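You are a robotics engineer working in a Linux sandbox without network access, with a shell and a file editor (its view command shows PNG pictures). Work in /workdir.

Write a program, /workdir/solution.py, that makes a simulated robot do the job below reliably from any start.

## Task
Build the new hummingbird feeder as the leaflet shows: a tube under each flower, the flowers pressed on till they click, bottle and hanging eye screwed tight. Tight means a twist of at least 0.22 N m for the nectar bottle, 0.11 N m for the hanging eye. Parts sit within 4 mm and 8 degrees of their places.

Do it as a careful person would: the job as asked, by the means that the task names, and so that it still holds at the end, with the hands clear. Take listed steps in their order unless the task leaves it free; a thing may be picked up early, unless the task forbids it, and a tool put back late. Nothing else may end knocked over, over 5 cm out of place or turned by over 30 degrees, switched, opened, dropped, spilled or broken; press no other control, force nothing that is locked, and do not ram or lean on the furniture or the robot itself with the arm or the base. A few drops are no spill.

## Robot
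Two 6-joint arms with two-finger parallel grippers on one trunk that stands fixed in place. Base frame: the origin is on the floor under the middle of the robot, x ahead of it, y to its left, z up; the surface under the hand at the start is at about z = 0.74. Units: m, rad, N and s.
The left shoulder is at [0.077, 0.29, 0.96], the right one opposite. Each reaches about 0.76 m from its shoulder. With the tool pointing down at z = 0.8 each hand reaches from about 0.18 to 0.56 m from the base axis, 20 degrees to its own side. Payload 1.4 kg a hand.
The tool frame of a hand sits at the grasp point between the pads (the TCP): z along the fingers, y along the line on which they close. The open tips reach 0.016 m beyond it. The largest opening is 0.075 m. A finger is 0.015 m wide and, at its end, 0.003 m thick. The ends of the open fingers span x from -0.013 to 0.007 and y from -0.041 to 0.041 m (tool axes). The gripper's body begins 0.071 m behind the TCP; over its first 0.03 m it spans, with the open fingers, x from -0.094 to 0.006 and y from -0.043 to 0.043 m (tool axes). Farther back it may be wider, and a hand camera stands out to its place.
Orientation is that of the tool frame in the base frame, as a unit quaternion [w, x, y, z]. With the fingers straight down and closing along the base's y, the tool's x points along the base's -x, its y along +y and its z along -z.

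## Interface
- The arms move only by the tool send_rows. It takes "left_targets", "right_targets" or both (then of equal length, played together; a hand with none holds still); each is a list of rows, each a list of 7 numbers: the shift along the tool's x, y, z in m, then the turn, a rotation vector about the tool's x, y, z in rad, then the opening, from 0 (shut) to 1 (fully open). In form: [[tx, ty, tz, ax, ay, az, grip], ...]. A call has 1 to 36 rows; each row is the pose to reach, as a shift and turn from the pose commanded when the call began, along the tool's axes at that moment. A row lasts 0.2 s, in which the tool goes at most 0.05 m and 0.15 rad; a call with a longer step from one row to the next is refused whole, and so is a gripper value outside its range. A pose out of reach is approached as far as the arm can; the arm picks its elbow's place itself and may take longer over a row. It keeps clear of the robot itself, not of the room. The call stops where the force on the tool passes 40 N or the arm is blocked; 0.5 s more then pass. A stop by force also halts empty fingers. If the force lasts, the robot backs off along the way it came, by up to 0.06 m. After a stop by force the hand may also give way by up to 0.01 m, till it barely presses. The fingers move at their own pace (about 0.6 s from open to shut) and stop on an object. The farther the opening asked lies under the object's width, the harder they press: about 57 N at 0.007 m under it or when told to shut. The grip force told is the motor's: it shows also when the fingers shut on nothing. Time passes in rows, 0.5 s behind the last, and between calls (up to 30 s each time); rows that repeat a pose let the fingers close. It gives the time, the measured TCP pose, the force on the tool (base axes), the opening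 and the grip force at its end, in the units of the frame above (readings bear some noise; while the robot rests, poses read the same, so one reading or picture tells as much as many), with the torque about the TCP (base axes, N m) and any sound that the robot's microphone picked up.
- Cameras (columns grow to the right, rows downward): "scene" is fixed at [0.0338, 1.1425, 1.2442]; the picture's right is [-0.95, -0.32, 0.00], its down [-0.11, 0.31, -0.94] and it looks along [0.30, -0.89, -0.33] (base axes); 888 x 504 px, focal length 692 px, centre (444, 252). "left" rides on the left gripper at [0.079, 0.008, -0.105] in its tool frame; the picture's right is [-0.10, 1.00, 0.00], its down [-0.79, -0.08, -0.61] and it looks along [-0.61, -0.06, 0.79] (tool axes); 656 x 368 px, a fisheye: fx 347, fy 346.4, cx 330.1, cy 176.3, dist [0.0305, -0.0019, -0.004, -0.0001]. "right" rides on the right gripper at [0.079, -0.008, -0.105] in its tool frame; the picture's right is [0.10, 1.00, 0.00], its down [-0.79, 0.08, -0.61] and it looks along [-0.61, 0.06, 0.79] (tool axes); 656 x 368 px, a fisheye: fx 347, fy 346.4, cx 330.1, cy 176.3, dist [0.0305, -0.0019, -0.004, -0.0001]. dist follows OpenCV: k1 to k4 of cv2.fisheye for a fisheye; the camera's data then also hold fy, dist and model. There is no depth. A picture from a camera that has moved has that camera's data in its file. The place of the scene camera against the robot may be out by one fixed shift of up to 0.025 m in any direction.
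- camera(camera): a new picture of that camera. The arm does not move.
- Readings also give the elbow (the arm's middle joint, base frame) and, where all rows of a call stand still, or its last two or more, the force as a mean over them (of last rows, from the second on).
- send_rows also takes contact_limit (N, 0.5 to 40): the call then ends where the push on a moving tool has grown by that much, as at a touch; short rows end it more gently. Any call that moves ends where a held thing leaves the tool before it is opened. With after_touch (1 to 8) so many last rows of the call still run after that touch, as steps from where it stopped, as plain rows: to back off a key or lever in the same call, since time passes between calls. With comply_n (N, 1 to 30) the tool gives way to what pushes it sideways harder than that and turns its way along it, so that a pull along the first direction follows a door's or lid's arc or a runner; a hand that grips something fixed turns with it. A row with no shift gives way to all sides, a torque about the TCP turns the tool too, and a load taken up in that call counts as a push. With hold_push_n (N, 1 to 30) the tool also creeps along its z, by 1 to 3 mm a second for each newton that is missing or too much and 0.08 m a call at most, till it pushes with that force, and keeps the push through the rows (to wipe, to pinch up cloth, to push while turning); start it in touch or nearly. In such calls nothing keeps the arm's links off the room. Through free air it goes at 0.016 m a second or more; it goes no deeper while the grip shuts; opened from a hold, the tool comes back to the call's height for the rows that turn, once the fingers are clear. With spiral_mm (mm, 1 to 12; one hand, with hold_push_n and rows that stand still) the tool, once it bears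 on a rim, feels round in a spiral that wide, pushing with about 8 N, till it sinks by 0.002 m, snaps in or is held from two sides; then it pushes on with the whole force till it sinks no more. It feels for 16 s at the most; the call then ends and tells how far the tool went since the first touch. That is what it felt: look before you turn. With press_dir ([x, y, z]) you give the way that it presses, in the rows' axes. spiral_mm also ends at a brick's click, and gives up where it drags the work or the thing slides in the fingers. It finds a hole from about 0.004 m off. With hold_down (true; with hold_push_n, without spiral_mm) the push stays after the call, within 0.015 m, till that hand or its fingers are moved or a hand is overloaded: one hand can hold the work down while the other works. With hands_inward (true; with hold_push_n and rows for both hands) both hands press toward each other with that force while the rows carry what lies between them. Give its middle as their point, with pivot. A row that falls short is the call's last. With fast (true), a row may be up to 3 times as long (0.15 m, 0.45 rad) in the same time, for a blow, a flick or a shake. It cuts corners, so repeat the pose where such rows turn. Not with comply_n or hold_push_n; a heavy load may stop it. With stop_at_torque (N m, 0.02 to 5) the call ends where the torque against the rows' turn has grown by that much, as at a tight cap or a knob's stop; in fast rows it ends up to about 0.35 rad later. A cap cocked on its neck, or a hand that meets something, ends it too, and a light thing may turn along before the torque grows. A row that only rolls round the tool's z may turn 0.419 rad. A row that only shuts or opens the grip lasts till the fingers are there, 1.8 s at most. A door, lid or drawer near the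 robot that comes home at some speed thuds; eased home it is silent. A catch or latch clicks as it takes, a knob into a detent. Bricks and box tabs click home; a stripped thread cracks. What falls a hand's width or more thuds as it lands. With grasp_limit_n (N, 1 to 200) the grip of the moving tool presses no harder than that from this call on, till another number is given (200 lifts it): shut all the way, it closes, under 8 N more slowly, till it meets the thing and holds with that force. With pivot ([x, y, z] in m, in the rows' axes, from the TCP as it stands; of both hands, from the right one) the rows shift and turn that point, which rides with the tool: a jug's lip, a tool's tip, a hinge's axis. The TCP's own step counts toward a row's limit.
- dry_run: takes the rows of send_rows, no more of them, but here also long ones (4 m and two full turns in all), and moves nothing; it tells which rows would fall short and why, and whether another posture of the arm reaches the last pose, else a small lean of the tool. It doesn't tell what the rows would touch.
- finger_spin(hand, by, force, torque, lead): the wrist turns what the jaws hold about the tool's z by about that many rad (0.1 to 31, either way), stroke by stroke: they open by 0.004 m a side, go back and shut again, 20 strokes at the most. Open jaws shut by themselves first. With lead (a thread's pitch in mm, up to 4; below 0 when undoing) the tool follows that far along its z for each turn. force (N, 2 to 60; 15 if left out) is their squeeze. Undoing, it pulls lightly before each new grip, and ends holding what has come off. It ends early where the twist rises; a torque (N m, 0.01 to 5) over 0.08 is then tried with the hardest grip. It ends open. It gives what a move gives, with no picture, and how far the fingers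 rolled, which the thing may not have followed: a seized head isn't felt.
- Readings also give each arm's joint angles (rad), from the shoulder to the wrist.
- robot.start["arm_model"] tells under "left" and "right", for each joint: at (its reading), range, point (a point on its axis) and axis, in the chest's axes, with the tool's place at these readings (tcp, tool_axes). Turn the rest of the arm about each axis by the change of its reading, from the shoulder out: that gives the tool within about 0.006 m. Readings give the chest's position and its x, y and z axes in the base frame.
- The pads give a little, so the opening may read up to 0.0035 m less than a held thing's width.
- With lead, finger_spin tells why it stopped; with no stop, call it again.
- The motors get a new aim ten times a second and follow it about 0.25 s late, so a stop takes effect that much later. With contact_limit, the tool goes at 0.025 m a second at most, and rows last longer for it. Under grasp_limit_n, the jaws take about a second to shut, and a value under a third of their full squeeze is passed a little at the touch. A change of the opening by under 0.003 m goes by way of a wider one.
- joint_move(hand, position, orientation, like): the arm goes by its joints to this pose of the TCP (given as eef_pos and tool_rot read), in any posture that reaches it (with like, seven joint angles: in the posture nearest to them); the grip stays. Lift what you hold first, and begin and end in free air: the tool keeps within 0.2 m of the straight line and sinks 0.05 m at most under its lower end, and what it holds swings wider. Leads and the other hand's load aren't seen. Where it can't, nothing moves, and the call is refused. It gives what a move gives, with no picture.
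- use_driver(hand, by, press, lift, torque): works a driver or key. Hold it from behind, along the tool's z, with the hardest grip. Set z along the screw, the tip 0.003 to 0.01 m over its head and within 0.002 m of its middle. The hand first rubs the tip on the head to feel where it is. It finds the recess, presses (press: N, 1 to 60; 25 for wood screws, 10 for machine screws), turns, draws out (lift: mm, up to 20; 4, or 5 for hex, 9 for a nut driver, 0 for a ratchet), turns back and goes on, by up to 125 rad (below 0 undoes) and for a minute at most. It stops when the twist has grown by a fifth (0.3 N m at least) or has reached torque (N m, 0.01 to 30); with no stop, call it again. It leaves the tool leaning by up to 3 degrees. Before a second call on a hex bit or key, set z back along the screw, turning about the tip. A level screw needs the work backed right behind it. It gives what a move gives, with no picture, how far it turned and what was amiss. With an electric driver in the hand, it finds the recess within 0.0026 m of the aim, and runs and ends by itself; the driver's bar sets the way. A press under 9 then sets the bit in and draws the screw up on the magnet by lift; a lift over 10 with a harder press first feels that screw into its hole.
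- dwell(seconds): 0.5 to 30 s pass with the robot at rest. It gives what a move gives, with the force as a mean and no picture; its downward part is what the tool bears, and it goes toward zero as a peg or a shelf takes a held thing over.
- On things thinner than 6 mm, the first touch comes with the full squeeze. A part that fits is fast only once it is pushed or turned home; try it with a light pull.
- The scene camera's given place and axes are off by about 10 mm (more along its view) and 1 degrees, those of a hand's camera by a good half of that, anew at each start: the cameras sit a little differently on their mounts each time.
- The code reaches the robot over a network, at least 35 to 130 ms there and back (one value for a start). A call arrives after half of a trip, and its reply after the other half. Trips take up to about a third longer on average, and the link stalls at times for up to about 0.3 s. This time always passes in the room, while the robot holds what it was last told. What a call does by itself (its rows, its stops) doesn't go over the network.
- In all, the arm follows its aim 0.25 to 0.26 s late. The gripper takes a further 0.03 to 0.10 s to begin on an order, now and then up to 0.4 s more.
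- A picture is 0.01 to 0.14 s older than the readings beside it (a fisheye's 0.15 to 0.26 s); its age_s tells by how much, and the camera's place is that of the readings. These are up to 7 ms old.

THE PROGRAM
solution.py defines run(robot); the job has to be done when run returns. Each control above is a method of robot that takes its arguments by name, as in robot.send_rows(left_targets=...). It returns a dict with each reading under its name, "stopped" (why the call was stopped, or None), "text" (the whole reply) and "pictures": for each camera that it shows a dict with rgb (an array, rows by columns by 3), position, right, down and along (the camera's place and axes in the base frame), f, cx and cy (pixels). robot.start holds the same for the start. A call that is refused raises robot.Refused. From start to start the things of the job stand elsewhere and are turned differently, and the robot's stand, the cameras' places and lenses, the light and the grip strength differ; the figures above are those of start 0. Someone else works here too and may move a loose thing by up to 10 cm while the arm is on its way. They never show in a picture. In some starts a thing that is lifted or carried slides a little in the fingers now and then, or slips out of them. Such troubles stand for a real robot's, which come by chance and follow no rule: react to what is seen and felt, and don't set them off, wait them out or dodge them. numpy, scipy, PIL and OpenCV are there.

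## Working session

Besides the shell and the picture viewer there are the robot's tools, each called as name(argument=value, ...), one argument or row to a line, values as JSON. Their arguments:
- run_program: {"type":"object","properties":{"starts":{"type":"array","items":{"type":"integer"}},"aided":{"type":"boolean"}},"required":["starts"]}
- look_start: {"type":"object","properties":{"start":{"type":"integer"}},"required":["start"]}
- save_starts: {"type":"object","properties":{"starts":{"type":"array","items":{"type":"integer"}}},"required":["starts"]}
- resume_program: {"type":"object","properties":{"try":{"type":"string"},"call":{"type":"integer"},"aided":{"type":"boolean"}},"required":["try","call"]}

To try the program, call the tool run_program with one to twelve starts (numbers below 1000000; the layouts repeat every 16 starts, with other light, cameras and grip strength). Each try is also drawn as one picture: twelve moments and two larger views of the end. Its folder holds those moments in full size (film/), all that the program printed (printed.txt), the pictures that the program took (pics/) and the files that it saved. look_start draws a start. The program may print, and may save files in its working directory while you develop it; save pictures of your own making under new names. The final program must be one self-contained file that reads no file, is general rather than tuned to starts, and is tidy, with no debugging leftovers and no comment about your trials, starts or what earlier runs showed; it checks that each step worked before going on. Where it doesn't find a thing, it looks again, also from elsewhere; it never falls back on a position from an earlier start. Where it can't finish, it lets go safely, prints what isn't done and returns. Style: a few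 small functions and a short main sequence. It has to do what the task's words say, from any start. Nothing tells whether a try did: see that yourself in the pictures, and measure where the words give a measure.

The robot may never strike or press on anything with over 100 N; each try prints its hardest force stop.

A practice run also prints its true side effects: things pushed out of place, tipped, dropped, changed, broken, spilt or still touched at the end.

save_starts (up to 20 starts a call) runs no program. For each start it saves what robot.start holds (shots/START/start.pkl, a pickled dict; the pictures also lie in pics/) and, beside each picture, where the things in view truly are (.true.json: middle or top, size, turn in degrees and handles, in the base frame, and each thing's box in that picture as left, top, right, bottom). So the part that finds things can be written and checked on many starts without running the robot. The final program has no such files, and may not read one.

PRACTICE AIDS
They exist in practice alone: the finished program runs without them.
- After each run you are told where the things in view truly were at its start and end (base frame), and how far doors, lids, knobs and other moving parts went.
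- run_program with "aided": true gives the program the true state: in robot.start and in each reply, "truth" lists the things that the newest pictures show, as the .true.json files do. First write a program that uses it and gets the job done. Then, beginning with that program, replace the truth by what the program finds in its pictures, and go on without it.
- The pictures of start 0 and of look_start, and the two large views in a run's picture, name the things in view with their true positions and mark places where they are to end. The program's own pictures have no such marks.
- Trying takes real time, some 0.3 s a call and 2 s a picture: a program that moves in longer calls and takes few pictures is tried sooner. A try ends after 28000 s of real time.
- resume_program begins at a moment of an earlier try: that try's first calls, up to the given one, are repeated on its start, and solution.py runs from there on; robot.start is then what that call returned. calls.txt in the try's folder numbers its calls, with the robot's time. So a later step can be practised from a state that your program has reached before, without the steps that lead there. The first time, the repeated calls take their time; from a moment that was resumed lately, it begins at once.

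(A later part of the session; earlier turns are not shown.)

```bash
cd /workdir; cat lib/p7_job.py
```

```text
# ---------------------------------------------------------------- building

# In the leaflet's order: on what each part sits and where, how deep it goes in, and the push (N) that sets it home.
Place = namedtuple('Place', 'host seats depth push')
PLACES = {
    'cover': Place('basin', [at(z=0.028)], 0.037, 3),
    'tube': Place('cover', [T @ at(0.05, 0, -0.017) for T in FIVE], 0.02, 2),
    'flower': Place('tube', [at(z=0.0235)], 0.0085, 8),
    'perch': Place('basin', [T @ at(0.1039, 0, 0.006) for T in FIVE], 0.0145, 3),
    'ring': Place('basin', [at(z=0.05)], 0.015, 2),
    'bottle': Place('basin', [at(z=0.0605)], 0.0045, 3),
    'moat': Place('bottle', [at(z=0.1)], 0.0345, 2),
    'eye': Place('bottle', [at(z=0.131)], 0.0035, 2),
}
# The twist (N m) to be read at the wrist, with a margin for the joints' friction, and how far the thread draws the part in.
THREADS = {'bottle': (0.5, 0.006), 'eye': (0.32, 0.003)}
Seat = namedtuple('Seat', 'host T')

# Poses of the right hand from which the table is looked over: x, y, z, turn and tilt.
PARK = (0.27, -0.48, 0.97, 0.9, 0)
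VIEWS = [(0.30, -0.18, 0.96, 1.4, 0), (0.42, -0.14, 0.97, 0.3, 0.2), (0.36, -0.24, 0.96, -1.2, 0), (0.43, -0.36, 0.97, 0, 0.2)]
WORKPLACE = np.array([0.35, 0.0])
PADS = np.array([0, 0, 0.009])


def view_pose(side, x, y, z, yaw, tilt):
    sign = 1 if side == 'right' else -1
    return at(x, y * sign, z) @ turn(z=yaw * sign) @ turn(y=-tilt) @ DOWN


def seat_pose(seat, height=0.0):
    return upright(seat.host.pose() @ seat.T @ at(z=height))


def offset(body, seat):
    return (body.pose() - seat_pose(seat))[:3, 3]


def sits(body, seat):
    x, y, z = offset(body, seat)
    return np.hypot(x, y) < 0.004 and -0.01 < z < 0.004 and lean(body.pose()) < 0.13


def shoulder_distance(xy):
    return min(norm(xy - shoulder[:2]) for shoulder in SHOULDER.values())


class Builder:
    def __init__(self, robot):
        self.robot, self.world = robot, World(robot.start)
        self.arms = {side: Arm(robot, self.world, side) for side in SHOULDER}
        self.last_place = WORKPLACE

    @property
    def basin(self):
        return self.world.things('basin')[0]

    def loose(self, *kinds):
        return [body for body in self.world.things(*kinds) if not body.parent]

    def fitted(self, kind):
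        return [body for body in self.world.things(kind) if isinstance(body.parent, Body)]

    def seats(self, kind):
        place = PLACES[kind]
        return [Seat(host, T) for host in ([self.basin] if place.host == 'basin' else self.fitted(place.host)) for T in place.seats]

    def open_seats(self, kind):
        return [seat for seat in self.seats(kind) if all(norm(offset(body, seat)[:2]) > 0.02 for body in self.fitted(kind))]

    def missing(self, kind):
        return KINDS[kind].count - sum(body.fast for body in self.fitted(kind))

    # ------------------------------------------------------------ looking

    def park(self, arm):
        T = view_pose(arm.side, *PARK)
        if norm((arm.hand.T - T)[:3, 3]) > 0.04:
            arm.travel(T)

    def use(self, side):
        """The arm of that side, with the other one out of its way."""
        for arm in self.arms.values():
            if arm.side != side:
                self.park(arm)
        return self.arms[side]

    def survey(self):
        """Look over the table; the arms' offsets are found from its large things first, then everything is."""
        large = ('basin', 'cover', 'ring')
        shots = [(side, arm.hand.q, arm.hand.width, Picture(self.robot.start['pictures'][side]['rgb']))
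                 for side, arm in self.arms.items()]
        for side, _, _, picture in shots * 2:
            self.world.observe(self.world.hands[side], picture, large)
        for side, view in [('right', PARK), *product(['left'], VIEWS + [PARK]), *product(['right'], VIEWS[::-1])]:
            arm = self.arms[side]
            arm.opening = 0.008
            with suppress(Mishap):
                arm.travel(view_pose(side, *view))
            shots.append((side, arm.hand.q, arm.hand.width, arm.look(large)))
        self.world.start_over()
        for side, q, width, picture in shots:
            self.world.hands[side].moved(q, width)
            self.world.observe(self.world.hands[side], picture, KINDS)

    def views_of(self, xy):
        """Bring the nearer hand to one view of a place after another."""
        arm = self.use('left' if xy[1] > 0 else 'right')
        bearing = np.arctan2(*(xy - SHOULDER[arm.side][:2])[::-1])
        for yaw in (0, 1.1, -1.1):
            q = raised(arm.hand, at(*xy, 0.95) @ turn(z=bearing + yaw) @ at(x=-0.07) @ DOWN, 0.95)
            if slack(q) > 0.03 and hand_clearance(arm.hand.true_pose(q), 0.008, obstacles(self.world)) > 0.015:
                arm.opening = 0.008
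                arm.travel(arm.hand.true_pose(q))
                yield arm

    def find(self, kind):
        """Make sure that a loose thing of the kind is known: look near the last place of work, then all over."""
        places = np.array([self.last_place, *product((0.27, 0.45, 0.62), (-0.48, -0.16, 0.16, 0.48))])
        views = (arm for xy in sorted(places, key=lambda xy: norm(xy - self.last_place)) for arm in self.views_of(xy))
        while not self.loose(kind):
            arm = next(views, None)
            if not arm:
                raise Hopeless(f'no {kind} is to be seen')
            arm.look(KINDS)

    def inspect(self, kind):
        """See where the basin is now, and which seats for this kind of part are filled."""
        if not self.world.things('basin'):
            return
        for arm in self.views_of(self.basin.T[:2, 3]):
            picture = arm.look()
            if not self.basin.seen:
                self.world.relocate(picture, arm.hand, self.basin)
            if self.basin.seen:
                for seat in self.open_seats(kind):
                    self.world.probe(picture, arm.hand, kind, self.basin, seat_pose(seat))
                self.world.discover(picture, arm.hand, kind)
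        for body in self.fitted(kind):
            if not body.credit:
                self.world.forget(body)

    def confirm(self, arm, body):
        """Look, and insist that the thing shows where it is thought to be."""
        picture = arm.look()
        if not body.seen and body.kind == 'basin':
            self.world.relocate(picture, arm.hand, body)
        if not body.seen:
            if not body.parent and not self.world.riders(body):
                self.world.forget(body)
                self.world.discover(picture, arm.hand, body.kind)
            raise Mishap(f'the {body.kind} does not show where it was')

    # ------------------------------------------------------------ taking and leaving

    def grasp(self, arm, plan):
        """From nearby, steer the open fingers round the part by sight and shut them on it."""
        body, hold = plan.body, inv(plan.body.pose()) @ plan.grasp.T
        for distance, tolerance in ((0.02, 0.004), (0, 0.002), (0, 0.0013)):
            self.confirm(arm, body)
            arm.settle(backed_off(body.pose() @ hold, distance), PADS, tolerance, max(tolerance, 0.0015))
        arm.grip(plan.grasp.width + 0.005)
        arm.grip(0)
        if not -0.0045 < arm.hand.width - plan.grasp.width < 0.003:
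            arm.grip(plan.opening)
            raise Mishap(f'the fingers missed the {body.kind}')
        body.put(arm.hand, inv(arm.hand.T) @ body.pose(), IN_HAND, 0.4, PADS)

    def pick(self, plan):
        arm, self.last_place = self.use(plan.side), plan.grasp.T[:2, 3]
        arm.opening = plan.opening
        arm.travel(backed_off(plan.grasp.T, 0.045))
        self.grasp(arm, plan)
        lift = {'basin': 0.01, 'perch': 0.025}.get(plan.body.kind, 0.018)
        arm.move(arm.hand.true_pose(raised(arm.hand, arm.hand.T, arm.hand.T[2, 3] + lift)), 0.005)
        self.confirm(arm, plan.body)
        return arm

    def release(self, arm, parent, opening=0.0):
        """Stop pushing, open the fingers and draw them back."""
        body = arm.load
        arm.follow([arm.hand.q], hold=0)
        T = body.pose()
        arm.grip(max(arm.hand.width + 0.011, opening))
        if parent:
            body.put(parent, inv(parent.pose()) @ upright(T), SEATED)
        elif lean(T) < 0.5:
            body.put(None, resting(body.kind, 0, heading(T), T[:2, 3]), STANDING)
        else:
            body.put(None, T, FALLEN)
        arm.move(backed_off(arm.hand.T, 0.025), 0.006)

    def set_down(self, arm, T):
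        body, self.last_place = arm.load, T[:2, 3]
        arm.travel(at(z=0.012) @ T @ inv(body.T))
        arm.look()
        arm.settle(at(z=0.004) @ T @ inv(body.T), PADS, 0.004, 0.003)
        arm.move(at(z=(T - body.pose())[2, 3] - 0.001) @ arm.hand.T, 0.002, push=1)
        self.release(arm, None)
        arm.look()

    def tidy_up(self):
        """After a mishap: draw the hands back, and put down what they still hold."""
        for arm in self.arms.values():
            body = arm.load
            if body:
                self.last_place = arm.hand.T[:2, 3]
                arm.grip(0)
                if arm.hand.width < 0.002:
                    self.lose(body)
            if arm.hand.T[2, 3] < 0.93 or arm.load:
                arm.move(arm.hand.true_pose(raised(arm.hand, arm.hand.T, arm.hand.T[2, 3] + 0.04)), 0.006)
            if arm.load:
                stops = table_poses(self.world, body, (arm.hand.T[:2, 3] + MIDDLE[arm.side][:2]) / 2)
                self.set_down(arm, easiest_stop(self.world, arm.hand, body, stops))

    def lose(self, body):
        if body.kind == 'basin':
            body.put(None, resting('basin', 0, heading(body.pose()), body.pose()[:2, 3]), STANDING)
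        else:
            self.world.forget(body)

    # ------------------------------------------------------------ fitting

    def aim(self, arm, seat, height, tolerance):
        """Hold the load's lower end at a height over its seat, going by what the camera shows of both."""
        body = arm.load
        for _ in range(5):
            self.confirm(arm, self.basin if PLACES[body.kind].host != 'bottle' else seat.host)
            if not body.seen:
                raise Mishap(f'the {body.kind} has shifted in the fingers')
            error = (seat_pose(seat, height) - body.pose())[:3, 3]
            if norm(error[:2]) < 1.5 * tolerance and abs(error[2]) < 0.0012 + tolerance:
                break
            if norm(error[:2]) > 0.012:
                arm.travel(seat_pose(seat, height + 0.008) @ inv(body.T))
            else:
                arm.settle(seat_pose(seat, height) @ inv(body.T), body.T[:3, 3], tolerance, 0.0008 + tolerance)

    def insert(self, arm, seat):
        """Set the load into its seat; where it catches on the rim, stir it there under a light push."""
        body = arm.load
        _, _, depth, push = PLACES[body.kind]
        entry = max(depth - 0.006, 0)
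        arm.travel(seat_pose(seat, depth + 0.018) @ inv(body.T))
        self.aim(arm, seat, depth + 0.006, 0.003)
        arm.heard = ''
        for _ in range(4):
            self.aim(arm, seat, depth + 0.002, 0.0005)
            for height, force in ((entry, 1), (0, push)):
                arm.move(seat_pose(seat, height) @ inv(body.T), 0.002 if height == entry else 0.004, push=force)
                note('  down', height, offset(body, seat))
                if offset(body, seat)[2] > height + 0.002:
                    arm.stir(force + 1)
                    note('  stirred', offset(body, seat))
                if offset(body, seat)[2] > height + 0.0025:
                    break
            else:
                arm.look()
                note('  seen', offset(body, seat), lean(body.pose()), body.seen)
                if body.seen and sits(body, seat):
                    return
            arm.look()
            arm.move(at(z=depth + 0.004 - offset(body, seat)[2]) @ arm.hand.T, 0.004)
        raise Mishap(f'the {body.kind} did not go in')

    def click(self, arm):
        """Press the load on, harder each time, until it is heard to snap."""
        for push in (12, 18, 25):
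            if 'snap' not in arm.heard:
                arm.move(at(z=-0.002) @ arm.hand.T, push=push)
        if 'snap' not in arm.heard:
            raise Mishap('the flower did not click')

    def fit(self, kind):
        """Carry one loose part to a seat, or else to a place on the table from which that can be done."""
        period = KINDS[kind].period if kind in ('cover', 'perch') else pi / 12
        seats = [Seat(host, T @ turn(z=yaw)) for host, T in self.open_seats(kind) for yaw in np.arange(0, 6.28, period)]
        if not seats:
            raise Hopeless(f'there is no seat for a {kind}')
        self.find(kind)
        goals = np.array([seat_pose(seat) for seat in seats])
        plan = cheapest(plan_transfer(self.world, body, body.pose(), goals, obstacles(self.world, body)) for body in self.loose(kind))
        if not plan:
            return self.rearrange(kind, goals)
        arm, body, seat = self.pick(plan), plan.body, seats[plan.goal]
        self.insert(arm, seat)
        if kind == 'flower':
            self.click(arm)
        if kind in THREADS:
            return self.screw(arm)
        self.release(arm, self.basin)
        self.confirm(arm, body)
        note('  after', offset(body, seat), lean(body.pose()), 'q%.2f' % body.quality)
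        body.fast = sits(body, seat) or kind == 'flower'

    def rearrange(self, kind, goals):
        for body in self.loose(kind):
            stops = table_poses(self.world, body, np.array([0.42, np.clip(body.T[1, 3], -0.18, 0.18)]))
            plan = plan_relay(self.world, body, stops, goals, obstacles(self.world, body))
            if plan:
                return self.set_down(self.pick(plan), stops[plan.goal])
        raise Hopeless(f'no hand can get at the {kind}')

    def screw(self, arm):
        """Turn the held part by one stroke; once it resists, go on in small steps until the twist is reached."""
        body, (seat,) = arm.load, self.seats(arm.load.kind)
        twist, draw = THREADS[body.kind]
        axis = body.pose()[:3, 3]
        reply = arm.turn(axis, sweep(arm.hand, axis, arm.hand.T), push=4, stop_at_torque=0.4 * twist)
        note('  stroke', reply[arm.side + '_ft_torque'][2], offset(body, seat))
        for _ in range(12 if reply['stopped'] else 0):
            reply = arm.turn(axis, 0.02, push=10, twist=twist)
            note('  tighten', reply[arm.side + '_ft_torque'][2], heading(arm.hand.T @ DOWN), offset(body, seat))
            if reply[arm.side + '_ft_torque'][2] >= twist:
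                body.fast = True
                break
        self.release(arm, self.basin, max(arm.hand.width, 0.028) + 0.019)
        self.confirm(arm, body)
        note('  after', offset(body, seat), lean(body.pose()), 'q%.2f' % body.quality)

    def finish(self, body):
        """Go on with a part that is on its seat but not yet home."""
        plan = plan_stroke(self.world, body)
        if not plan:
            raise Hopeless(f'no hand can get at the {body.kind}')
        arm = self.use(plan.side)
        arm.opening, start = plan.opening, backed_off(plan.grasp.T, 0.02)
        if norm((arm.hand.T - start)[:3, 3]) < 0.025:
            arm.swing(start)
        else:
            arm.travel(start)
        self.grasp(arm, plan)
        self.screw(arm)

    def fetch_basin(self):
        """Bring the basin within easy reach, if it is not and there is room."""
        self.find('basin')
        basin = self.basin
        now = shoulder_distance(basin.T[:2, 3])
        spots = [xy for xy in free_spots(self.world, basin, WORKPLACE, 2) if shoulder_distance(xy) < now - 0.04 and abs(xy[1]) < 0.17]
        if now > 0.44 and spots:
            stop = resting('basin', 0, heading(basin.T), spots[0])
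            plan = plan_transfer(self.world, basin, basin.T, stop[None], obstacles(self.world, basin))
            if plan:
                self.set_down(self.pick(plan), stop)

    def complete(self, kind):
        """Fit all parts of one kind, recovering from mishaps."""
        troubled = False
        for _ in range(KINDS[kind].count + 10 + 20 * (kind in THREADS)):
            try:
                if troubled:
                    self.tidy_up()
                    self.inspect(kind)
                    troubled = False
                if not self.missing(kind):
                    return
                checkpoint(self, kind)
                begun = [body for body in self.fitted(kind) if not body.fast]
                if begun and kind in THREADS:
                    self.finish(begun[0])
                elif begun:
                    begun[0].fast = True
                    note('UNSURE', kind)
                else:
                    if not self.fitted(kind) and not self.fitted('ring'):
                        self.fetch_basin()
                    self.fit(kind)
            except Mishap as mishap:
                note('MISHAP', mishap)
                troubled = True
        raise Hopeless('it failed too often')


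def build(builder, kinds):
    for kind in kinds:
        try:
            builder.complete(kind)
        except Hopeless as reason:
            note('HOPELESS', kind, reason)
    for arm in builder.arms.values():
        builder.park(arm)
    note('END missing', {kind: builder.missing(kind) for kind in PLACES if builder.missing(kind)})
```

```bash
cd /workdir; cat lib/p4_world.py
```

```text
# ---------------------------------------------------------------- what is where

# How many there are, the turn after which one looks the same (0: any), the tilts at which it can rest,
# and the patches by which it is spotted: colours, height on its axis and size in mm.
Kind = namedtuple('Kind', 'count period tilts patches')
KINDS = {
    'basin': Kind(1, 2 * pi / 5, (0,), [((WHITE,), 22, 150)]),
    'cover': Kind(1, 2 * pi / 5, (0,), [((RED,), 5, 115)]),
    'bottle': Kind(1, 0, (0, pi / 2, 1.2, 0.85), [((GLASS,), 60, 60), ((RED,), 99, 26), ((RED,), 6, 22)]),
    'moat': Kind(1, 0, (0, pi, 1.41), [((BLUE, NAVY), 13, 47)]),
    'ring': Kind(1, 0, (0,), [((BLACK,), 3, 26)]),
    'perch': Kind(5, pi, (0, 1.54), [((GREEN,), 33, 25)]),
    'rack': Kind(2, pi, (0,), [((WOOD, GREEN), 12, 110)]),
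    'board': Kind(1, pi, (0,), [((WOOD,), 6, 95)]),
    'flower': Kind(5, 2 * pi / 5, (0, pi, 1.3), [((YELLOW,), 12, 26)]),
    'eye': Kind(1, pi, (0, 1.72), [((BRASS, YELLOW), 20, 20)]),
    'tube': Kind(5, 0, (0, 1.43, pi), [((WHITE,), 19, 16)]),
}
WOODEN = ('rack', 'board')
CELL, MAP_CORNER, MAP_CELLS = 0.005, np.array([0.1, -0.8]), (170, 320)
MAP_POINTS = np.dstack([np.indices(MAP_CELLS).transpose(1, 2, 0) * CELL + MAP_CORNER, np.full(MAP_CELLS, TABLE_Z)])

# Spreads of a pose: shifts in mm, then turns in mrad.
STANDING, FALLEN = (3, 3, 0.1, 3, 3, 50), (3, 3, 2, 90, 90, 70)
IN_HAND, SEATED = (2, 2, 2, 40, 60, 40), (1.5, 1.5, 2, 20, 20, 30)
OFFSETS, PLAY = np.array([12, 15, 22, 40, 30, 45]) * MM, np.array([4, 3, 3, 5, 6, 6]) * MM
# In the middle of its workspace the tool's position reads about right, whatever the joints' offsets.
Q_MIDDLE = np.array([0, 0.3, 1.8, 1.05, 0, 0])
MIDDLE = {side: forward(side, Q_MIDDLE)[:3, 3] for side in SHOULDER}


def adjoint(origin, R=np.eye(3)):
    """Takes a shift and a turn about the origin, in the axes R, to a twist about the base's origin."""
    return np.block([[R, skew(origin) @ R], [0 * R, R]])


def spread(sigmas, pivot=(0, 0, 0)):
    root = adjoint(pivot) * np.array(sigmas) * MM
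    return root @ root.T


def twisted(T, twist):
    return pose(T[:3, 3] + twist[:3] + np.cross(twist[3:], T[:3, 3]), rot(twist[3:]) @ T[:3, :3])


def resting(kind, tilt, yaw, xy, floor=TABLE_Z):
    """The pose of a part that rests at this tilt with its middle over xy."""
    T = turn(z=yaw) @ turn(y=tilt)
    return at(*(xy - T[:2, :3] @ MESH[kind].middle), floor - apply(T, MESH[kind].corners)[:, 2].min()) @ T


class Body:
    """A rigid thing whose pose on its parent (the table, a hand or the basin) is estimated."""

    def __init__(self, world, kind, parent, T, sigmas, doubt=1.0):
        self.world, self.kind, self.mesh = world, kind, MESH.get(kind)
        self.cells = world.enrol(self, 6)
        self.seen, self.quality, self.credit, self.fast = False, 0.0, 0, False
        self.put(parent, T, sigmas, doubt)

    def put(self, parent, T, sigmas, doubt=1.0, pivot=None):
        """Set the pose anew; sigmas tell how far a nudge may move it, doubt how much of that it is off now."""
        self.parent, self.T = parent, T.copy()
        middle = T[:3, :3] @ self.mesh.middle if self.mesh else np.zeros(3)
        self.nudge = spread(sigmas, middle if pivot is None else pivot - T[:3, 3])
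        if self.kind in KINDS and not KINDS[self.kind].period:
            spin = np.r_[0, 0, 0, T[:3, 2]]
            across = np.eye(6) - np.outer(spin, spin)
            self.nudge = across @ self.nudge @ across
        self.world.P[self.cells] = self.world.P[:, self.cells] = 0
        self.loosen(doubt)

    def loosen(self, share):
        self.world.P[np.ix_(self.cells, self.cells)] += self.nudge * share ** 2

    def pose(self):
        return self.parent.pose() @ self.T if self.parent else self.T.copy()

    def middle(self):
        return apply(self.pose(), [self.mesh.middle])[0]

    def motion(self):
        """The body's twist for each error in the estimate."""
        A = self.parent.motion() if self.parent else np.zeros((6, len(self.world.P)))
        A[:, self.cells] = adjoint(self.pose()[:3, 3], self.pose()[:3, :3] @ self.T[:3, :3].T)
        return A

    def correct(self, change):
        self.T = pose(self.T[:3, 3] + change[:3], rot(change[3:]) @ self.T[:3, :3])


class Hand:
    """Where a tool truly is: the joint readings plus their estimated offsets and play."""

    def __init__(self, world, side, q, offsets, mount):
        self.world, self.side, self.q = world, side, q
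        self.cells, self.error = world.enrol(self, 15), np.r_[offsets, np.zeros(9)]
        world.P[self.cells, self.cells] = np.r_[OFFSETS, PLAY, [0.003] * 3] ** 2
        self.camera = Body(world, 'camera', self, mount, (6, 4, 6, 8, 8, 8))
        self.parts = [Body(world, kind, self, np.eye(4), np.zeros(6)) for kind in ('finger', 'thumb', 'palm')]
        self.moved(q, FULL_OPENING)

    def read(self, reply):
        self.moved(read_joints(reply, self.side), reply[self.side + '_width'])

    def moved(self, q, width):
        travel, play, P = abs(q - self.q), self.cells[6:12], self.world.P
        kept = np.exp(-travel * [12, 1, 1, 6, 12, 12] - 0.3 * travel.sum() - 0.01)
        P[play] *= kept[:, None]
        P[:, play] *= kept
        P[play, play] += (1 - kept ** 2) * PLAY ** 2
        self.q, self.width = q, width
        self.correct(np.r_[np.zeros(6), self.error[6:12] * (kept - 1), np.zeros(3)])
        for finger, sign in zip(self.parts, (1, -1)):
            finger.put(self, at(y=sign * self.width / 2), (0.3, 1.5, 0.3, 10, 2, 2), 0.3)

    def pose(self):
        return self.T

    def true_pose(self, q):
        return at(*self.shift) @ forward(self.side, q + self.error[:6] + self.error[6:12])

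    def joints_for(self, T):
        return inverse(self.side, at(*-self.shift) @ T) - self.error[:6] - self.error[6:12]

    def motion(self):
        J, A = jacobian(self.side, self.q + self.error[:6], -self.shift), np.zeros((6, len(self.world.P)))
        A[:, self.cells] = np.c_[J, J, np.eye(6, 3)]
        A[:3, self.cells[:6]] -= jacobian(self.side, Q_MIDDLE + self.error[:6], MIDDLE[self.side] - self.shift)[:3]
        return A

    def correct(self, change):
        self.error += change
        self.shift = self.error[12:] + MIDDLE[self.side] - forward(self.side, Q_MIDDLE + self.error[:6])[:3, 3]
        self.T = self.true_pose(self.q)


class World:
    """One Kalman filter over both arms' errors and every thing's pose, fed by outlines in the pictures."""

    def __init__(self, start):
        self.reset([(side, read_joints(start, side), np.zeros(6), MOUNT[side]) for side in SHOULDER])

    def start_over(self):
        """Forget everything, but begin from what has been learnt of the arms."""
        self.reset([(side, hand.q, hand.error[:6], hand.camera.T) for side, hand in self.hands.items()])

    def reset(self, hands):
        self.P, self.members, self.bare = np.zeros((280, 280)), [], np.zeros(MAP_CELLS, np.uint8)
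        self.hands = {hand[0]: Hand(self, *hand) for hand in hands}

    def enrol(self, member, size):
        cells = np.setdiff1d(np.arange(len(self.P)), [cell for other in self.members for cell in other.cells])[:size]
        self.members.append(member)
        return cells

    def forget(self, body):
        self.members = [member for member in self.members if member is not body]

    def things(self, *kinds):
        return [body for body in self.members if isinstance(body, Body) and body.kind in (kinds or KINDS)]

    def observe(self, hand, picture, search=()):
        """Correct the estimate by a picture; also look in it for missing things of the kinds in search."""
        self.track(picture, hand, hand.parts[:2])
        for body in self.things():
            body.seen = False
        self.track(picture, hand, [body for body in self.in_view(hand) if body.kind in KINDS])
        if search:
            for kind in search:
                self.discover(picture, hand, kind)
            self.map_table(picture, hand)

    def in_view(self, hand):
        view, shown = inv(hand.camera.pose()), []
        for body in self.things():
            if in_frame(project(apply(view @ body.pose(), body.mesh.corners))).any():
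                shown.append(body)
        return shown + hand.parts

    def scene(self, hand, bodies):
        view = inv(hand.camera.pose())
        return [(body.mesh, view @ body.pose()) for body in bodies]

    def track(self, picture, hand, bodies):
        if not bodies:
            return
        others = [body for body in self.in_view(hand) if body not in bodies]
        found = zip(bodies, contours(self.scene(hand, bodies), self.scene(hand, others)))
        for body, contour in sorted(found, key=lambda pair: -len(pair[1].points)):
            if len(contour.points) >= 12:
                self.follow(picture, hand, body, contour)

    def follow(self, picture, hand, body, contour):
        """Fit one body; if it clearly lies farther off than the estimate allows, it has been nudged."""
        A = body.motion() - hand.camera.motion()
        expected, own = A @ self.P @ A.T, A[:, body.cells]
        match = picture.match(contour, body.pose(), hand.camera.pose(), expected + own @ body.nudge @ own.T)
        nudged = np.linalg.solve(np.eye(6) + match.weight @ expected, match.weight @ match.twist) @ match.twist > 25
        body.quality, body.seen = match.quality, match.quality > (0.58 if nudged else 0.45)
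        if body.seen:
            body.loosen(1.0 if nudged else 0.04)
            if not body.credit and not body.parent:
                free = body.cells[[0, 1, 2, 5]]
                self.P[free, free] += [0.1, 0.1, 1e-4 * (body.kind in ('bottle', 'eye')), 0.1 * (body.nudge[5, 5] > 1e-4)]
            body.credit = min(body.credit + 1, 2)
            self.absorb(A, match)
        elif body.kind in KINDS:
            pixels = project(apply(inv(hand.camera.pose()) @ body.pose(), contour.points)) - 2 * contour.normals
            if picture.belief(pixels, contour.outside, contour.inside).mean() > 0.3 or body.credit < 2:
                body.credit = max(body.credit - 1, 0)
            if not body.credit and not body.parent and not self.riders(body):
                self.forget(body)
        return match

    def absorb(self, A, match):
        PA = self.P @ A.T
        gain = PA @ inv(np.eye(6) + match.weight @ A @ PA)
        self.P -= gain @ match.weight @ PA.T
        self.P = (self.P + self.P.T) / 2
        for member in self.members:
            member.correct(gain[member.cells] @ match.pull)

    def riders(self, parent):
        return [body for body in self.things() if body.parent is parent]

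    def blobs(self, picture, hand, kind):
        """Viewing rays to the kind's patches that no known thing explains, each with the patch's height."""
        camera, unexplained = hand.camera.pose(), np.ones(SIZE[::-1], np.uint8)
        for body in self.in_view(hand):
            for _, rings in PIECES[body.kind] if (body.kind in WOODEN) == (kind in WOODEN) else ():
                pixels = project(apply(inv(camera) @ body.pose(), rings.reshape(-1, 3) * MM))
                hull = cv2.convexHull(pixels.round().astype(np.int32))
                cv2.polylines(cv2.fillConvexPoly(unexplained, hull, 0), [hull], True, 0, 3)
        for colours, height, size in KINDS[kind].patches:
            tried = []
            for odds in (0.3, 3):
                mask = cv2.morphologyEx(picture.mask(colours, odds) & unexplained, cv2.MORPH_OPEN, np.ones((2, 2)))
                _, _, stats, centres = cv2.connectedComponentsWithStats(cv2.morphologyEx(mask, cv2.MORPH_CLOSE, np.ones((3, 3))))
                for area, ray in zip(stats[1:, 4], pixel_rays(centres[1:]) @ camera[:3, :3].T):
                    distance = (TABLE_Z + min(height, 50) * MM - camera[2, 3]) / min(ray[2], -1e-3)
                    x, y, _ = camera[:3, 3] + ray * distance
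                    fits = 0.55 < np.sqrt(area) * distance / FOCAL[0] / (size * MM) < 1.6
                    if fits and area > 50 and 0.13 < x < 0.85 and abs(y) < 0.75 and all(norm(ray - r) > 0.01 for r in tried):
                        tried.append(ray)
                        yield ray, height * MM

    def floor_under(self, kind, tilt, xy):
        if kind == 'perch' and not tilt:
            return TABLE_Z + 0.004
        for other in self.things('cover') + self.things('basin', *WOODEN) if MESH[kind].radius < 0.04 else ():
            top, (x, y, _) = other.mesh.corners.max(0), apply(inv(other.pose()), [[*xy, TABLE_Z]])[0]
            if other.kind in WOODEN and abs(x) < top[0] and abs(y) < top[1]:
                return TABLE_Z + top[2]
            if other.kind not in WOODEN and np.hypot(x, y) < 0.075:
                return other.pose()[2, 3] + 0.004
        return TABLE_Z

    def rest_on_ray(self, kind, tilt, yaw, eye, ray, height):
        """The resting pose that has the point at this height of its axis on the ray."""
        floor, T = TABLE_Z, resting(kind, tilt, yaw, 0, 0)
        point = apply(T, [[0, 0, height]])[0]
        for _ in range(2):
            xy = (eye + ray * (floor + point[2] - eye[2]) / ray[2] - point)[:2]
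            floor = self.floor_under(kind, tilt, xy)
        return at(*xy, floor) @ T

    def guesses(self, picture, camera, kind, tilt, ray, height):
        period = KINDS[kind].period if tilt in (0, pi) else 2 * pi
        yaws = np.arange(0, period - 0.01, pi / 10) if period else [0]
        poses = np.array([self.rest_on_ray(kind, tilt, yaw, camera[:3, 3], ray, height) for yaw in yaws])
        likeness = picture.likeness(MESH[kind], inv(camera) @ poses)
        return [poses[k] for k in np.argsort(-likeness)[:4] if likeness[k] > 0.3]

    def best_fit(self, picture, hand, mesh, poses, sigmas, gone=()):
        """Fit rough guesses to the picture, keep refining the best, and give its quality and pose."""
        camera, others = hand.camera.pose(), ()
        A = inv(adjoint(poses[0][:3, 3])) @ hand.camera.motion()
        sigmas = np.hypot(sigmas, np.sqrt(np.diag(A @ self.P @ A.T)) / MM)
        for scale, keep in ((1.0, 3), (0.5, 1), (0.25, 1)):
            fits = []
            for T in poses:
                contour, = contours([(mesh, inv(camera) @ T)], others)
                if len(contour.points) >= 16:
                    middle = apply(T, [mesh.middle])[0]
                    doubt = spread([3 + 200 * mesh.radius] * 2 + [1, *sigmas[3:5], 200], middle)
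                    doubt[:3, :3] += np.outer(*[unit(middle - camera[:3, 3]) * sigmas[2] * MM] * 2)
                    match = picture.match(contour, T, camera, doubt * scale ** 2)
                    fits.append((match.quality, twisted(T, match.twist)))
            fits = sorted(fits, key=lambda fit: -fit[0])[:keep]
            if not fits or fits[0][0] < 0.25:
                return 0, None
            poses, others = [T for _, T in fits], self.scene(hand, [body for body in self.in_view(hand) if body not in gone])
        return fits[0]

    def discover(self, picture, hand, kind):
        """Try each resting pose of a missing kind on each unexplained patch, and admit what fits."""
        for ray, height in self.blobs(picture, hand, kind) if self.lacks(kind) else ():
            best = 0.55, None, 0
            for tilt in KINDS[kind].tilts if self.lacks(kind) else ():
                poses = self.guesses(picture, hand.camera.pose(), kind, tilt, ray, height) if best[0] < 0.85 else []
                if poses:
                    quality, T = self.best_fit(picture, hand, MESH[kind], poses, FALLEN if tilt % pi else STANDING)
                    best = max(best, (quality - 0.08 * bool(tilt), T, tilt), key=lambda fit: fit[0])
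            if best[1] is not None:
                self.admit(picture, hand, kind, *best[1:])

    def relocate(self, picture, hand, basin):
        """Look for a basin that has been moved, with all that it carries, around where it was."""
        riders, steps = self.riders(basin), np.arange(-0.12, 0.121, 0.01)
        top = next((body for body in riders if body.kind == 'cover'), basin)
        poses = np.array([at(x, y) @ top.pose() for x, y in product(steps, steps)])
        guess = poses[picture.likeness(top.mesh, inv(hand.camera.pose()) @ poses).argmax()]
        poses = [guess @ turn(z=yaw) for yaw in np.linspace(-0.5, 0.5, 5)]
        quality, T = self.best_fit(picture, hand, top.mesh, poses, STANDING, [basin] + riders)
        if quality > 0.6:
            yaw = heading(basin.T) + wrap(heading(T) - heading(guess), 2 * pi / 5)
            basin.put(None, at(*T[:2, 3], TABLE_Z) @ turn(z=yaw), STANDING)
            basin.credit = 0
            self.track(picture, hand, [basin] + riders)

    def probe(self, picture, hand, kind, parent, T):
        """Admit a part if the picture clearly shows one at this pose."""
        body = Body(self, kind, parent, inv(parent.pose()) @ T, SEATED)
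        self.track(picture, hand, [body])
        if body.quality < 0.65:
            self.forget(body)

    def lacks(self, kind):
        return len(self.things(kind)) < KINDS[kind].count

    def admit(self, picture, hand, kind, T, tilt):
        middle, eye = apply(T, [MESH[kind].middle])[0], hand.camera.pose()[:3, 3]
        yaw = np.arctan2(T[1, 2], T[0, 2]) if tilt % pi else heading(T @ turn(y=-tilt))
        T = self.rest_on_ray(kind, lean(T) if tilt % pi else tilt, yaw, eye, middle - eye, MESH[kind].middle[2])
        if all(norm(other.pose()[:3, 3] - T[:3, 3]) > 0.013 for other in self.things(kind)):
            self.track(picture, hand, [Body(self, kind, None, T, FALLEN if tilt % pi else STANDING)])

    def map_table(self, picture, hand):
        """Mark the places where the bare table shows."""
        pixels = project(apply(inv(hand.camera.pose()), MAP_POINTS)).astype('f')
        table = cv2.erode(picture.mask([TABLE], 1), np.ones((3, 3)))
        self.bare |= cv2.morphologyEx(cv2.remap(table, pixels, None, cv2.INTER_NEAREST), cv2.MORPH_OPEN, np.ones((3, 3)))
```

```bash
cd /workdir; cat lib/p5_plan.py lib/p6_arm.py
```

```text
# ---------------------------------------------------------------- planning

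TIP_CORNERS = np.array([[0.006, 0, 0.016], [-0.005, 0, 0.016]])
LENS = np.array([0.0795, 0, -0.1055])
ALL_ROUND = np.arange(24) * pi / 12

# How a part is held: the height on its axis, the directions in which the pads may close and its width there (mm).
HOLDS = {
    'basin': [(57, ALL_ROUND, 18)],
    'cover': [(14.5, ALL_ROUND, 37.6)],
    'tube': [(26, ALL_ROUND, 14.3)],
    'flower': [(14, np.arange(10) * pi / 5, 30)],
    'perch': [(36, (0, pi), 7.7), (36, (pi / 2, -pi / 2), 56)],
    'ring': [(3, ALL_ROUND, 35.5)],
    'bottle': [(76, ALL_ROUND, 56)],
    'moat': [(21, ALL_ROUND, 51.5)],
    'eye': [(26, (pi / 2, -pi / 2), 5), (26, (0, pi), 28)],
}
Grasp = namedtuple('Grasp', 'T width tilt')
Plan = namedtuple('Plan', 'cost body side grasp opening goal')


def robot_dots():
    """The robot's own plate and shoulders."""
    plate = product((0.09, 0.12, 0.15), np.arange(-0.45, 0.46, 0.01), (0.81, 0.835, 0.86))
    posts = [(x + dx, y + dy, z) for x, y, _ in SHOULDER.values() for dx, dy in arc(0.075) for z in np.arange(0.87, 1.1, 0.02)]
    return np.array([*plate, *posts]) + [0.008, 0, 0]


def unknown_dots(world):
    """A steep hill over every large place far back where neither bare table nor a known thing has shown."""
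    unknown = cv2.morphologyEx(1 - world.bare, cv2.MORPH_CLOSE, np.ones((5, 5))) & (1 - footprints(world.things(), 0.02))
    unknown = cv2.morphologyEx(unknown, cv2.MORPH_OPEN, np.ones((11, 11)))
    unknown[(MAP_POINTS[..., 0] < 0.5) | (abs(MAP_POINTS[..., 1]) > 0.52)] = 0
    height = cv2.distanceTransform(unknown, cv2.DIST_L2, 3) * CELL * 3
    return (MAP_POINTS + height[..., None] * [0, 0, 1])[(height > 0) & (height < 0.3)][::3]


def footprints(bodies, margin):
    taken = np.zeros(MAP_CELLS, np.uint8)
    for body in bodies:
        cells = ((apply(body.pose(), body.mesh.dots)[:, :2] - MAP_CORNER) / CELL).round().astype(int)
        taken[tuple(np.clip(cells, 0, np.array(MAP_CELLS) - 1).T)] = 1
    return (cv2.distanceTransform(1 - taken, cv2.DIST_L2, 3) * CELL <= margin).astype(np.uint8)


def obstacles(world, moving=None):
    """Dots on everything but the thing that is being moved and what rides on it."""
    fixed = [body for body in world.things() if not moving or moving not in (body, body.parent)]
    return np.vstack([robot_dots(), unknown_dots(world), *[apply(body.pose(), body.mesh.dots) for body in fixed]])


def hand_clearance(T, opening, dots):
    """The gap between the dots and the fingers, palm and camera of a hand at T."""
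    x, y, z = apply(inv(T), dots).T
    y = abs(y) - opening / 2
    thickness = np.interp(z, (-0.06, -0.011, 0.016), (0.026, 0.0076, 0.003))
    fingers = np.max([x - 0.006, z - 0.016, -0.06 - z, 0.7 * (z - x - 0.021), -y - 0.01, y - thickness], 0)
    y = y + opening / 2
    palm = np.max([x - 0.006, -0.094 - x, z + 0.06, -0.25 - z, y - 0.05], 0)
    camera = np.sqrt((x - np.clip(x, 0, LENS[0])) ** 2 + np.maximum(y - 0.008, 0) ** 2 + (z - LENS[2]) ** 2) - 0.018
    over_table = apply(T, [LENS, (-0.094, 0, -0.066)])[:, 2] - TABLE_Z - [0.014, 0]
    return min(fingers.min(), palm.min() - 0.003, camera.min() - 0.003, over_table.min())


def load_clearance(T, mesh, dots):
    x, y, z = apply(inv(T), dots).T
    return np.max([np.hypot(x, y) - norm(mesh.corners[:, :2], axis=1).max(), -z, z - 2 * mesh.middle[2]], 0).min()


def grasps(kind, T):
    """Tool poses that hold a part at pose T, with the pads closing level."""
    floor = apply(T, MESH[kind].corners)[:, 2].min()
    for height, directions, width in HOLDS[kind]:
        point = apply(T, [[0, 0, height * MM]])[0]
        for x, y, z in np.c_[np.cos(directions), np.sin(directions)] @ T[:3, :2].T:
            for tilt in np.radians(np.arange(-56, 57, 7)) if abs(z) < 0.14 else ():
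                tool = at(*point) @ turn(z=np.arctan2(-x, y)) @ turn(y=-tilt) @ DOWN @ at(0.001 - 0.003 * np.sin(tilt), 0, -0.009)
                lift = max(floor, TABLE_Z) + 0.001 - apply(tool, TIP_CORNERS)[:, 2].min()
                yield Grasp(at(z=max(lift, 0)) @ tool, width * MM, tilt)


def backed_off(T, distance):
    return at(*unit([0, 0, 1] - T[:3, 2]) * distance) @ T


def strain(hand, T):
    """A cost that grows near the arm's limits and is endless beyond them."""
    q = hand.joints_for(T)
    cost = 0.1 * q[..., 5] ** 2 + np.maximum(0.3 - slack(q), 0) * 2 + np.maximum(0.9 - q[..., 2], 0) * 1.5
    return np.where((slack(q) > 0.06) & (q[..., 2] > 0.42), cost, np.inf)


def awkwardness(hand, T):
    """The strain of working at a pose, which also grows with the tool's tilt."""
    return strain(hand, T) + 0.2 * strain(hand, at(z=0.02) @ T) + (np.arctan2(-T[..., 2, 0], -T[..., 2, 2]) - 0.15) ** 2


def reachable_grasps(hand, kind, T):
    options = list(grasps(kind, T))
    costs = awkwardness(hand, np.reshape([grasp.T for grasp in options], (-1, 4, 4)))
    return [grasp for grasp, cost in zip(options, costs) if cost < np.inf]


def crowding(clearance):
    return np.inf if clearance < 0.001 else 3 * max(1 - clearance / 0.012, 0) ** 2


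def plan_transfer(world, body, start, goals, dots):
    """The easiest arm, grasp and goal (by its index) for moving a part from a pose to one of the goals."""
    best = Plan(np.inf, *[None] * 5)
    for hand in world.hands.values():
        options = reachable_grasps(hand, body.kind, start)
        if not options:
            continue
        picks = np.array([grasp.T for grasp in options])
        places = goals @ inv(start) @ picks[:, None]
        costs = (awkwardness(hand, picks) + [10 * grasp.width for grasp in options])[:, None] + awkwardness(hand, places)
        for tried, k in enumerate(np.argsort(costs.min(1))):
            if costs[k].min() + 0.02 * tried >= best.cost:
                break
            width = options[k].width
            tight, opening = min((crowding(hand_clearance(picks[k], width + spare, dots)) + risk, width + spare)
                                 for spare, risk in ((0.009, 2), (0.013, 0.6), (0.019, 0)))
            for g in np.argsort(costs[k])[:30]:
                if costs[k, g] + tight < best.cost - 0.05:
                    cost = costs[k, g] + tight + crowding(2 * hand_clearance(at(z=0.005) @ places[k, g], width + 0.01, dots))
                    best = cheapest([best, Plan(cost, body, hand.side, options[k], opening, g)])
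    return best if best.body else None


def cheapest(plans):
    return min(filter(None, plans), key=lambda plan: plan.cost, default=None)


def table_poses(world, body, centre):
    """Poses in which the part could rest on free places near a point."""
    tilts = [tilt for tilt in KINDS[body.kind].tilts if tilt == 0 or 1.25 < tilt < 2]
    return np.array([resting(body.kind, tilt, yaw, spot)
                     for spot, tilt, yaw in product(free_spots(world, body, centre), tilts, ALL_ROUND[::2])])


def easiest_stop(world, hand, body, stops):
    """Of some poses on the table, the one in which the hand best puts down what it holds."""
    dots = obstacles(world, body)
    return min(stops, key=lambda stop: strain(hand, stop @ inv(body.T)) + (stop @ inv(body.T))[2, 2] * 3
               + crowding(hand_clearance(stop @ inv(body.T), hand.width + 0.01, dots) + 0.004))


def plan_relay(world, body, stops, goals, dots):
    """The transfer to one of the stops from which the part gets to a goal most easily."""
    plans = []
    for k, stop in enumerate(stops):
        first = plan_transfer(world, body, body.pose(), stop[None], dots)
        second = first and plan_transfer(world, body, stop, goals, dots)
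        if second:
            wobbly = body.kind in ('tube', 'perch') and lean(stop) < 0.5 < lean(body.pose())
            plans.append(first._replace(cost=first.cost + second.cost + 5 * wobbly, goal=k))
        if len(plans) > 11:
            break
    return cheapest(plans)


def turned_about(axis, T, angles):
    """The pose T turned clockwise about the vertical through a point, by each of the angles."""
    return np.array([at(*axis) @ turn(z=-angle) @ at(*-axis) for angle in angles]) @ T


def sweep(hand, axis, T):
    """How far a hand at T can turn clockwise about the vertical through a point, up to half a turn."""
    angles = np.linspace(0, 3.1, 32)
    return angles[max(np.cumprod(strain(hand, turned_about(axis, T, angles)) < 0.7).sum() - 1, 0)]


def plan_stroke(world, body):
    """The arm and grasp with which a part on its thread can be turned farthest."""
    plans, axis = [], body.pose()[:3, 3]
    for hand, grasp in product(world.hands.values(), grasps(body.kind, upright(body.pose()))):
        if 0.1 < grasp.tilt < 0.8 and strain(hand, grasp.T) < 0.8 and strain(hand, backed_off(grasp.T, 0.02)) < np.inf:
            cost = 2 * abs(grasp.tilt - 0.24) + 10 * grasp.width + 3 * norm((hand.T - grasp.T)[:3, 3]) - sweep(hand, axis, grasp.T)
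            plans.append(Plan(cost, body, hand.side, grasp, max(grasp.width, 0.028) + 0.019, 0))
    return cheapest(plans)


def stretched(hand, T, most=0.5):
    """Joint angles for a pose, with the tool leant outward about its tip by as much as reach demands."""
    axis = np.cross([0, 0, 1], unit((SHOULDER[hand.side] - T[:3, 3]) * [1, 1, 0]))
    for tilt in np.arange(0, most, 0.04):
        q = hand.joints_for(pose(T[:3, 3], rot(axis * tilt) @ T[:3, :3]))
        if slack(q) > 0.025 and q[2] > 0.36:
            return q
    return np.full(6, np.nan)


def straight(hand, start, end, step):
    """Joint angles along the straight way between two tool poses."""
    shift, spin = end[:3, 3] - start[:3, 3], rotvec(end @ inv(start))
    shares = np.linspace(0, 1, int(max(norm(shift) / step, norm(spin) / 0.09)) + 2)[1:]
    return np.array([stretched(hand, pose(start[:3, 3] + shift * s, rot(spin * s) @ start[:3, :3])) for s in shares])


def raised(hand, T, height):
    """Joint angles for the pose lifted to a height, and drawn in toward the shoulder if reach demands."""
    inward = unit((SHOULDER[hand.side] - T[:3, 3]) * [1, 1, 0])
    for draw in np.arange(0, 0.25, 0.01):
        q = stretched(hand, at(*inward[:2] * draw, max(height - T[2, 3], 0)) @ T, 0.05 + 5 * draw)
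        if slack(q) > 0:
            break
    return q


def plan_route(world, hand, end, opening, load):
    """The lowest way up, across and down that keeps the hand and its load well clear of everything."""
    dots, best = obstacles(world, load), (-np.inf, None)

    def clearance(T):
        return min(hand_clearance(T, opening, dots), load_clearance(T @ load.T, load.mesh, dots) if load else 1)

    ends = [(T[:3, 3], clearance(T)) for T in (hand.T, end)]
    for height in min(hand.T[2, 3], end[2, 3]) + np.arange(0, 0.3, 0.025):
        corners = [hand.q, raised(hand, hand.T, height), raised(hand, end, height), stretched(hand, end)]
        if np.isnan(corners).any():
            continue
        path = np.vstack([np.linspace(a, b, int(abs((b - a) * [1.3, 1.3, 1, 1, 1, 0.7]).max() / 0.085) + 2)
                          for a, b in zip(corners, corners[1:])])
        margin = min(clearance(T) - min(0.02, *[gap + 0.15 * norm(T[:3, 3] - p) - 0.003 for p, gap in ends])
                     for T in map(hand.true_pose, path))
        best = max(best, (margin, path), key=lambda pair: pair[0])
        if margin > 0:
            break
    return best[1]


def free_spots(world, body, centre, count=8):
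    """Places on the bare table with room around them for the body, the nearest to a point first."""
    others = [other for other in world.things() if body not in (other, other.parent)]
    table = cv2.morphologyEx(world.bare | footprints(world.things(), 0.02), cv2.MORPH_CLOSE, np.ones((7, 7)))
    radius = norm(body.mesh.corners[:, :2], axis=1).max()
    room = (cv2.distanceTransform(table, cv2.DIST_L2, 3) * CELL > max(0.75 * radius, 0.06)) & (footprints(others, max(radius + 0.02, 0.05)) == 0)
    points, spots = MAP_POINTS[room][:, :2], []
    while len(points) and len(spots) < count:
        spots.append(points[norm(points - centre, axis=1).argmin()])
        points = points[norm(points - spots[-1], axis=1) > 0.04]
    return spots
# ---------------------------------------------------------------- moving an arm

FRICTION = np.array([8, 23, 15, 17, 16, 13]) * MM
STIFFNESS = np.array([80, 80, 80, 40, 10, 10])


class Mishap(Exception):
    """A step did not work out."""


class Hopeless(Exception):
    """A step cannot be done at all."""


class Arm:
    """Moves one hand to true poses, leading each joint by as much as its friction holds it back."""

    def __init__(self, robot, world, side):
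        self.robot, self.world, self.side = robot, world, side
        self.command, self.opening = self.hand.q, FULL_OPENING
        self.sag, self.kick, self.heard = np.zeros(6), FRICTION * 1.25, ''

    @property
    def hand(self):
        return self.world.hands[self.side]

    @property
    def load(self):
        return next(iter(self.world.riders(self.hand)), None)

    def send(self, commands, **options):
        """Play joint commands as rows; steps that are too long for a row are split."""
        path = [self.command]
        for q in np.clip(commands, Q_LOW + [0, 0, 0.3, 0.01, 0.01, 0.01], Q_HIGH - 0.01):
            step = inv(forward(self.side, path[-1])) @ forward(self.side, q)
            rows = max(norm(step[:3, 3]) / 0.045, norm(rotvec(step)) / 0.14, abs(q - path[-1]).max() / 0.2)
            path += list(np.linspace(path[-1], q, int(rows) + 2)[1:])
        for first in range(1, len(path), 36):
            steps = [inv(forward(self.side, self.command)) @ forward(self.side, q) for q in path[first:first + 36]]
            rows = [[*T[:3, 3].tolist(), *rotvec(T).tolist(), float(self.opening / FULL_OPENING)] for T in steps]
            reply = self.robot.send_rows(**{self.side + '_targets': rows}, **options)
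            self.command = path[first + len(rows) - 1]
            self.hand.read(reply)
            self.heard += str(reply.get('heard', ''))
            if reply['stopped'] or 'out of reach' in reply['text']:
                self.rest()
                if options:
                    break
                raise Mishap(reply['stopped'] or 'a pose was out of reach')
        return reply

    def rest(self):
        """Command the pose that the hand is in."""
        T, self.command = forward(self.side, self.hand.q), self.hand.q
        orientation = np.roll(Rotation.from_matrix(T[:3, :3]).as_quat(), 1)
        with suppress(self.robot.Refused):
            self.hand.read(self.robot.joint_move(hand=self.side, position=T[:3, 3].tolist(), orientation=orientation.tolist()))

    def follow(self, path, hold=2, relax=True, push=0.0, twist=0.0, **options):
        """Go along joint angles, while the load bears down with a push (N) and clockwise with a twist (N m)."""
        if path is None or np.isnan(path).any():
            raise Mishap('there is no way to that pose')
        path = np.vstack([self.hand.q, path])
        lead, commands = np.zeros(6), []
        for before, q in zip(path, path[1:]):
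            lead = np.clip(lead + (q - before) / 0.0015, -1, 1)
            commands.append(q + self.sag + lead * FRICTION + self.effort(q, push, twist) * (not relax))
        end = path[-1] + self.sag + self.effort(path[-1], push, twist)
        return self.send(commands + [end + lead * FRICTION] * hold + [end] * relax, **options)

    def effort(self, q, push, twist):
        """How far the command must lie beyond the joints for such a push and twist."""
        if not push:
            return 0
        q = q + self.hand.error[:6]
        foot = forward(self.side, q) @ (self.load.T if self.load else at(z=0.016))
        return -np.array([0, 0, push, 0, 0, twist]) @ jacobian(self.side, q, foot[:3, 3]) / STIFFNESS

    def turn(self, axis, angle, **options):
        angles = np.linspace(0, angle, int(angle / 0.1) + 2)[1:]
        return self.follow(self.hand.joints_for(turned_about(axis, self.hand.T, angles)), relax=False, **options)

    def swing(self, T):
        """Turn the wrist to a pose nearby, while the fingertips keep to the straight way."""
        ends = self.hand.q, self.hand.joints_for(T)
        steps = int(abs(ends[1] - ends[0]).max() / 0.12) + 2
        poses = np.array([self.hand.true_pose(q) for q in np.linspace(*ends, steps)])
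        poses[:, :3, 3] = np.linspace(self.hand.T[:3, 3], T[:3, 3], steps)
        self.follow([stretched(self.hand, T) for T in poses[1:]])

    def stir(self, push):
        """Lead the load's lower end round in a widening spiral with the wrist, while it bears down."""
        q = self.hand.q
        J = jacobian(self.side, q + self.hand.error[:6], self.load.pose()[:3, 3] - self.hand.shift)
        middle = q + self.sag + self.effort(q, push, 0) - np.sign(J[2]) * FRICTION * [0, 1, 0.5, 0, 0, 0]
        shares = np.linspace(0, 1, 32)
        swings = np.c_[np.cos(shares * 8 * pi), np.sin(shares * 8 * pi)] * (FRICTION[3:5] + shares[:, None] * [0.018, 0.03])
        self.send([*(middle + np.pad(swings, ((0, 0), (3, 1)))), middle, middle])

    def move(self, T, step=0.01, **options):
        return self.follow(straight(self.hand, self.hand.T, T, step), **options)

    def travel(self, T):
        self.follow(plan_route(self.world, self.hand, T, max(self.opening, self.hand.width), self.load))
        self.learn_sag()

    def learn_sag(self):
        self.sag += 0.25 * np.clip(self.command - self.sag - self.hand.q, -0.01, 0.01) * [0, 1, 1, 1, 0.5, 0]

    def settle(self, T, point, across=0.0005, height=0.0012):
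        """Bring a point of the tool to where it is at T: by the whole arm, then by small kicks of the wrist."""
        for attempt in range(12):
            here = apply(self.hand.T, [point])[0]
            shift, spin = apply(T, [point])[0] - here, rotvec(T @ inv(self.hand.T))
            if attempt < 6 and (abs(shift[2]) > height * (1 + attempt / 6) or norm(shift) > 0.004 or norm(spin[:2]) > 0.03):
                self.move(T)
                self.learn_sag()
            elif norm(shift[:2]) > across or abs(spin[2]) > 0.012:
                J = jacobian(self.side, self.hand.q + self.hand.error[:6], here - self.hand.shift)[[0, 1, 5], 3:]
                self.flick(np.r_[0, 0, 0, np.clip(np.linalg.solve(J, [*shift[:2], spin[2]]), -0.04, 0.04)])
            else:
                break

    def flick(self, wanted):
        wanted = wanted * (abs(wanted) > [1, 1, 1, 0.001, 0.0015, 0.003])
        before = self.hand.q
        self.send([before + self.sag + np.sign(wanted) * self.kick + np.clip(1.5 * wanted, -0.015, 0.015) + wanted,
                   before + self.sag + wanted])
        short = np.sign(wanted) * (before + wanted - self.hand.q)
        self.kick = np.clip(self.kick + np.clip(0.7 * short, -0.002, 0.002), 0.7 * FRICTION, 2 * FRICTION)

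    def grip(self, opening):
        self.opening = min(opening, FULL_OPENING)
        self.send([self.command] * 2)

    def look(self, search=()):
        picture = Picture(self.robot.camera(camera=self.side)['pictures'][self.side]['rgb'])
        self.world.observe(self.hand, picture, search)
        return picture
```

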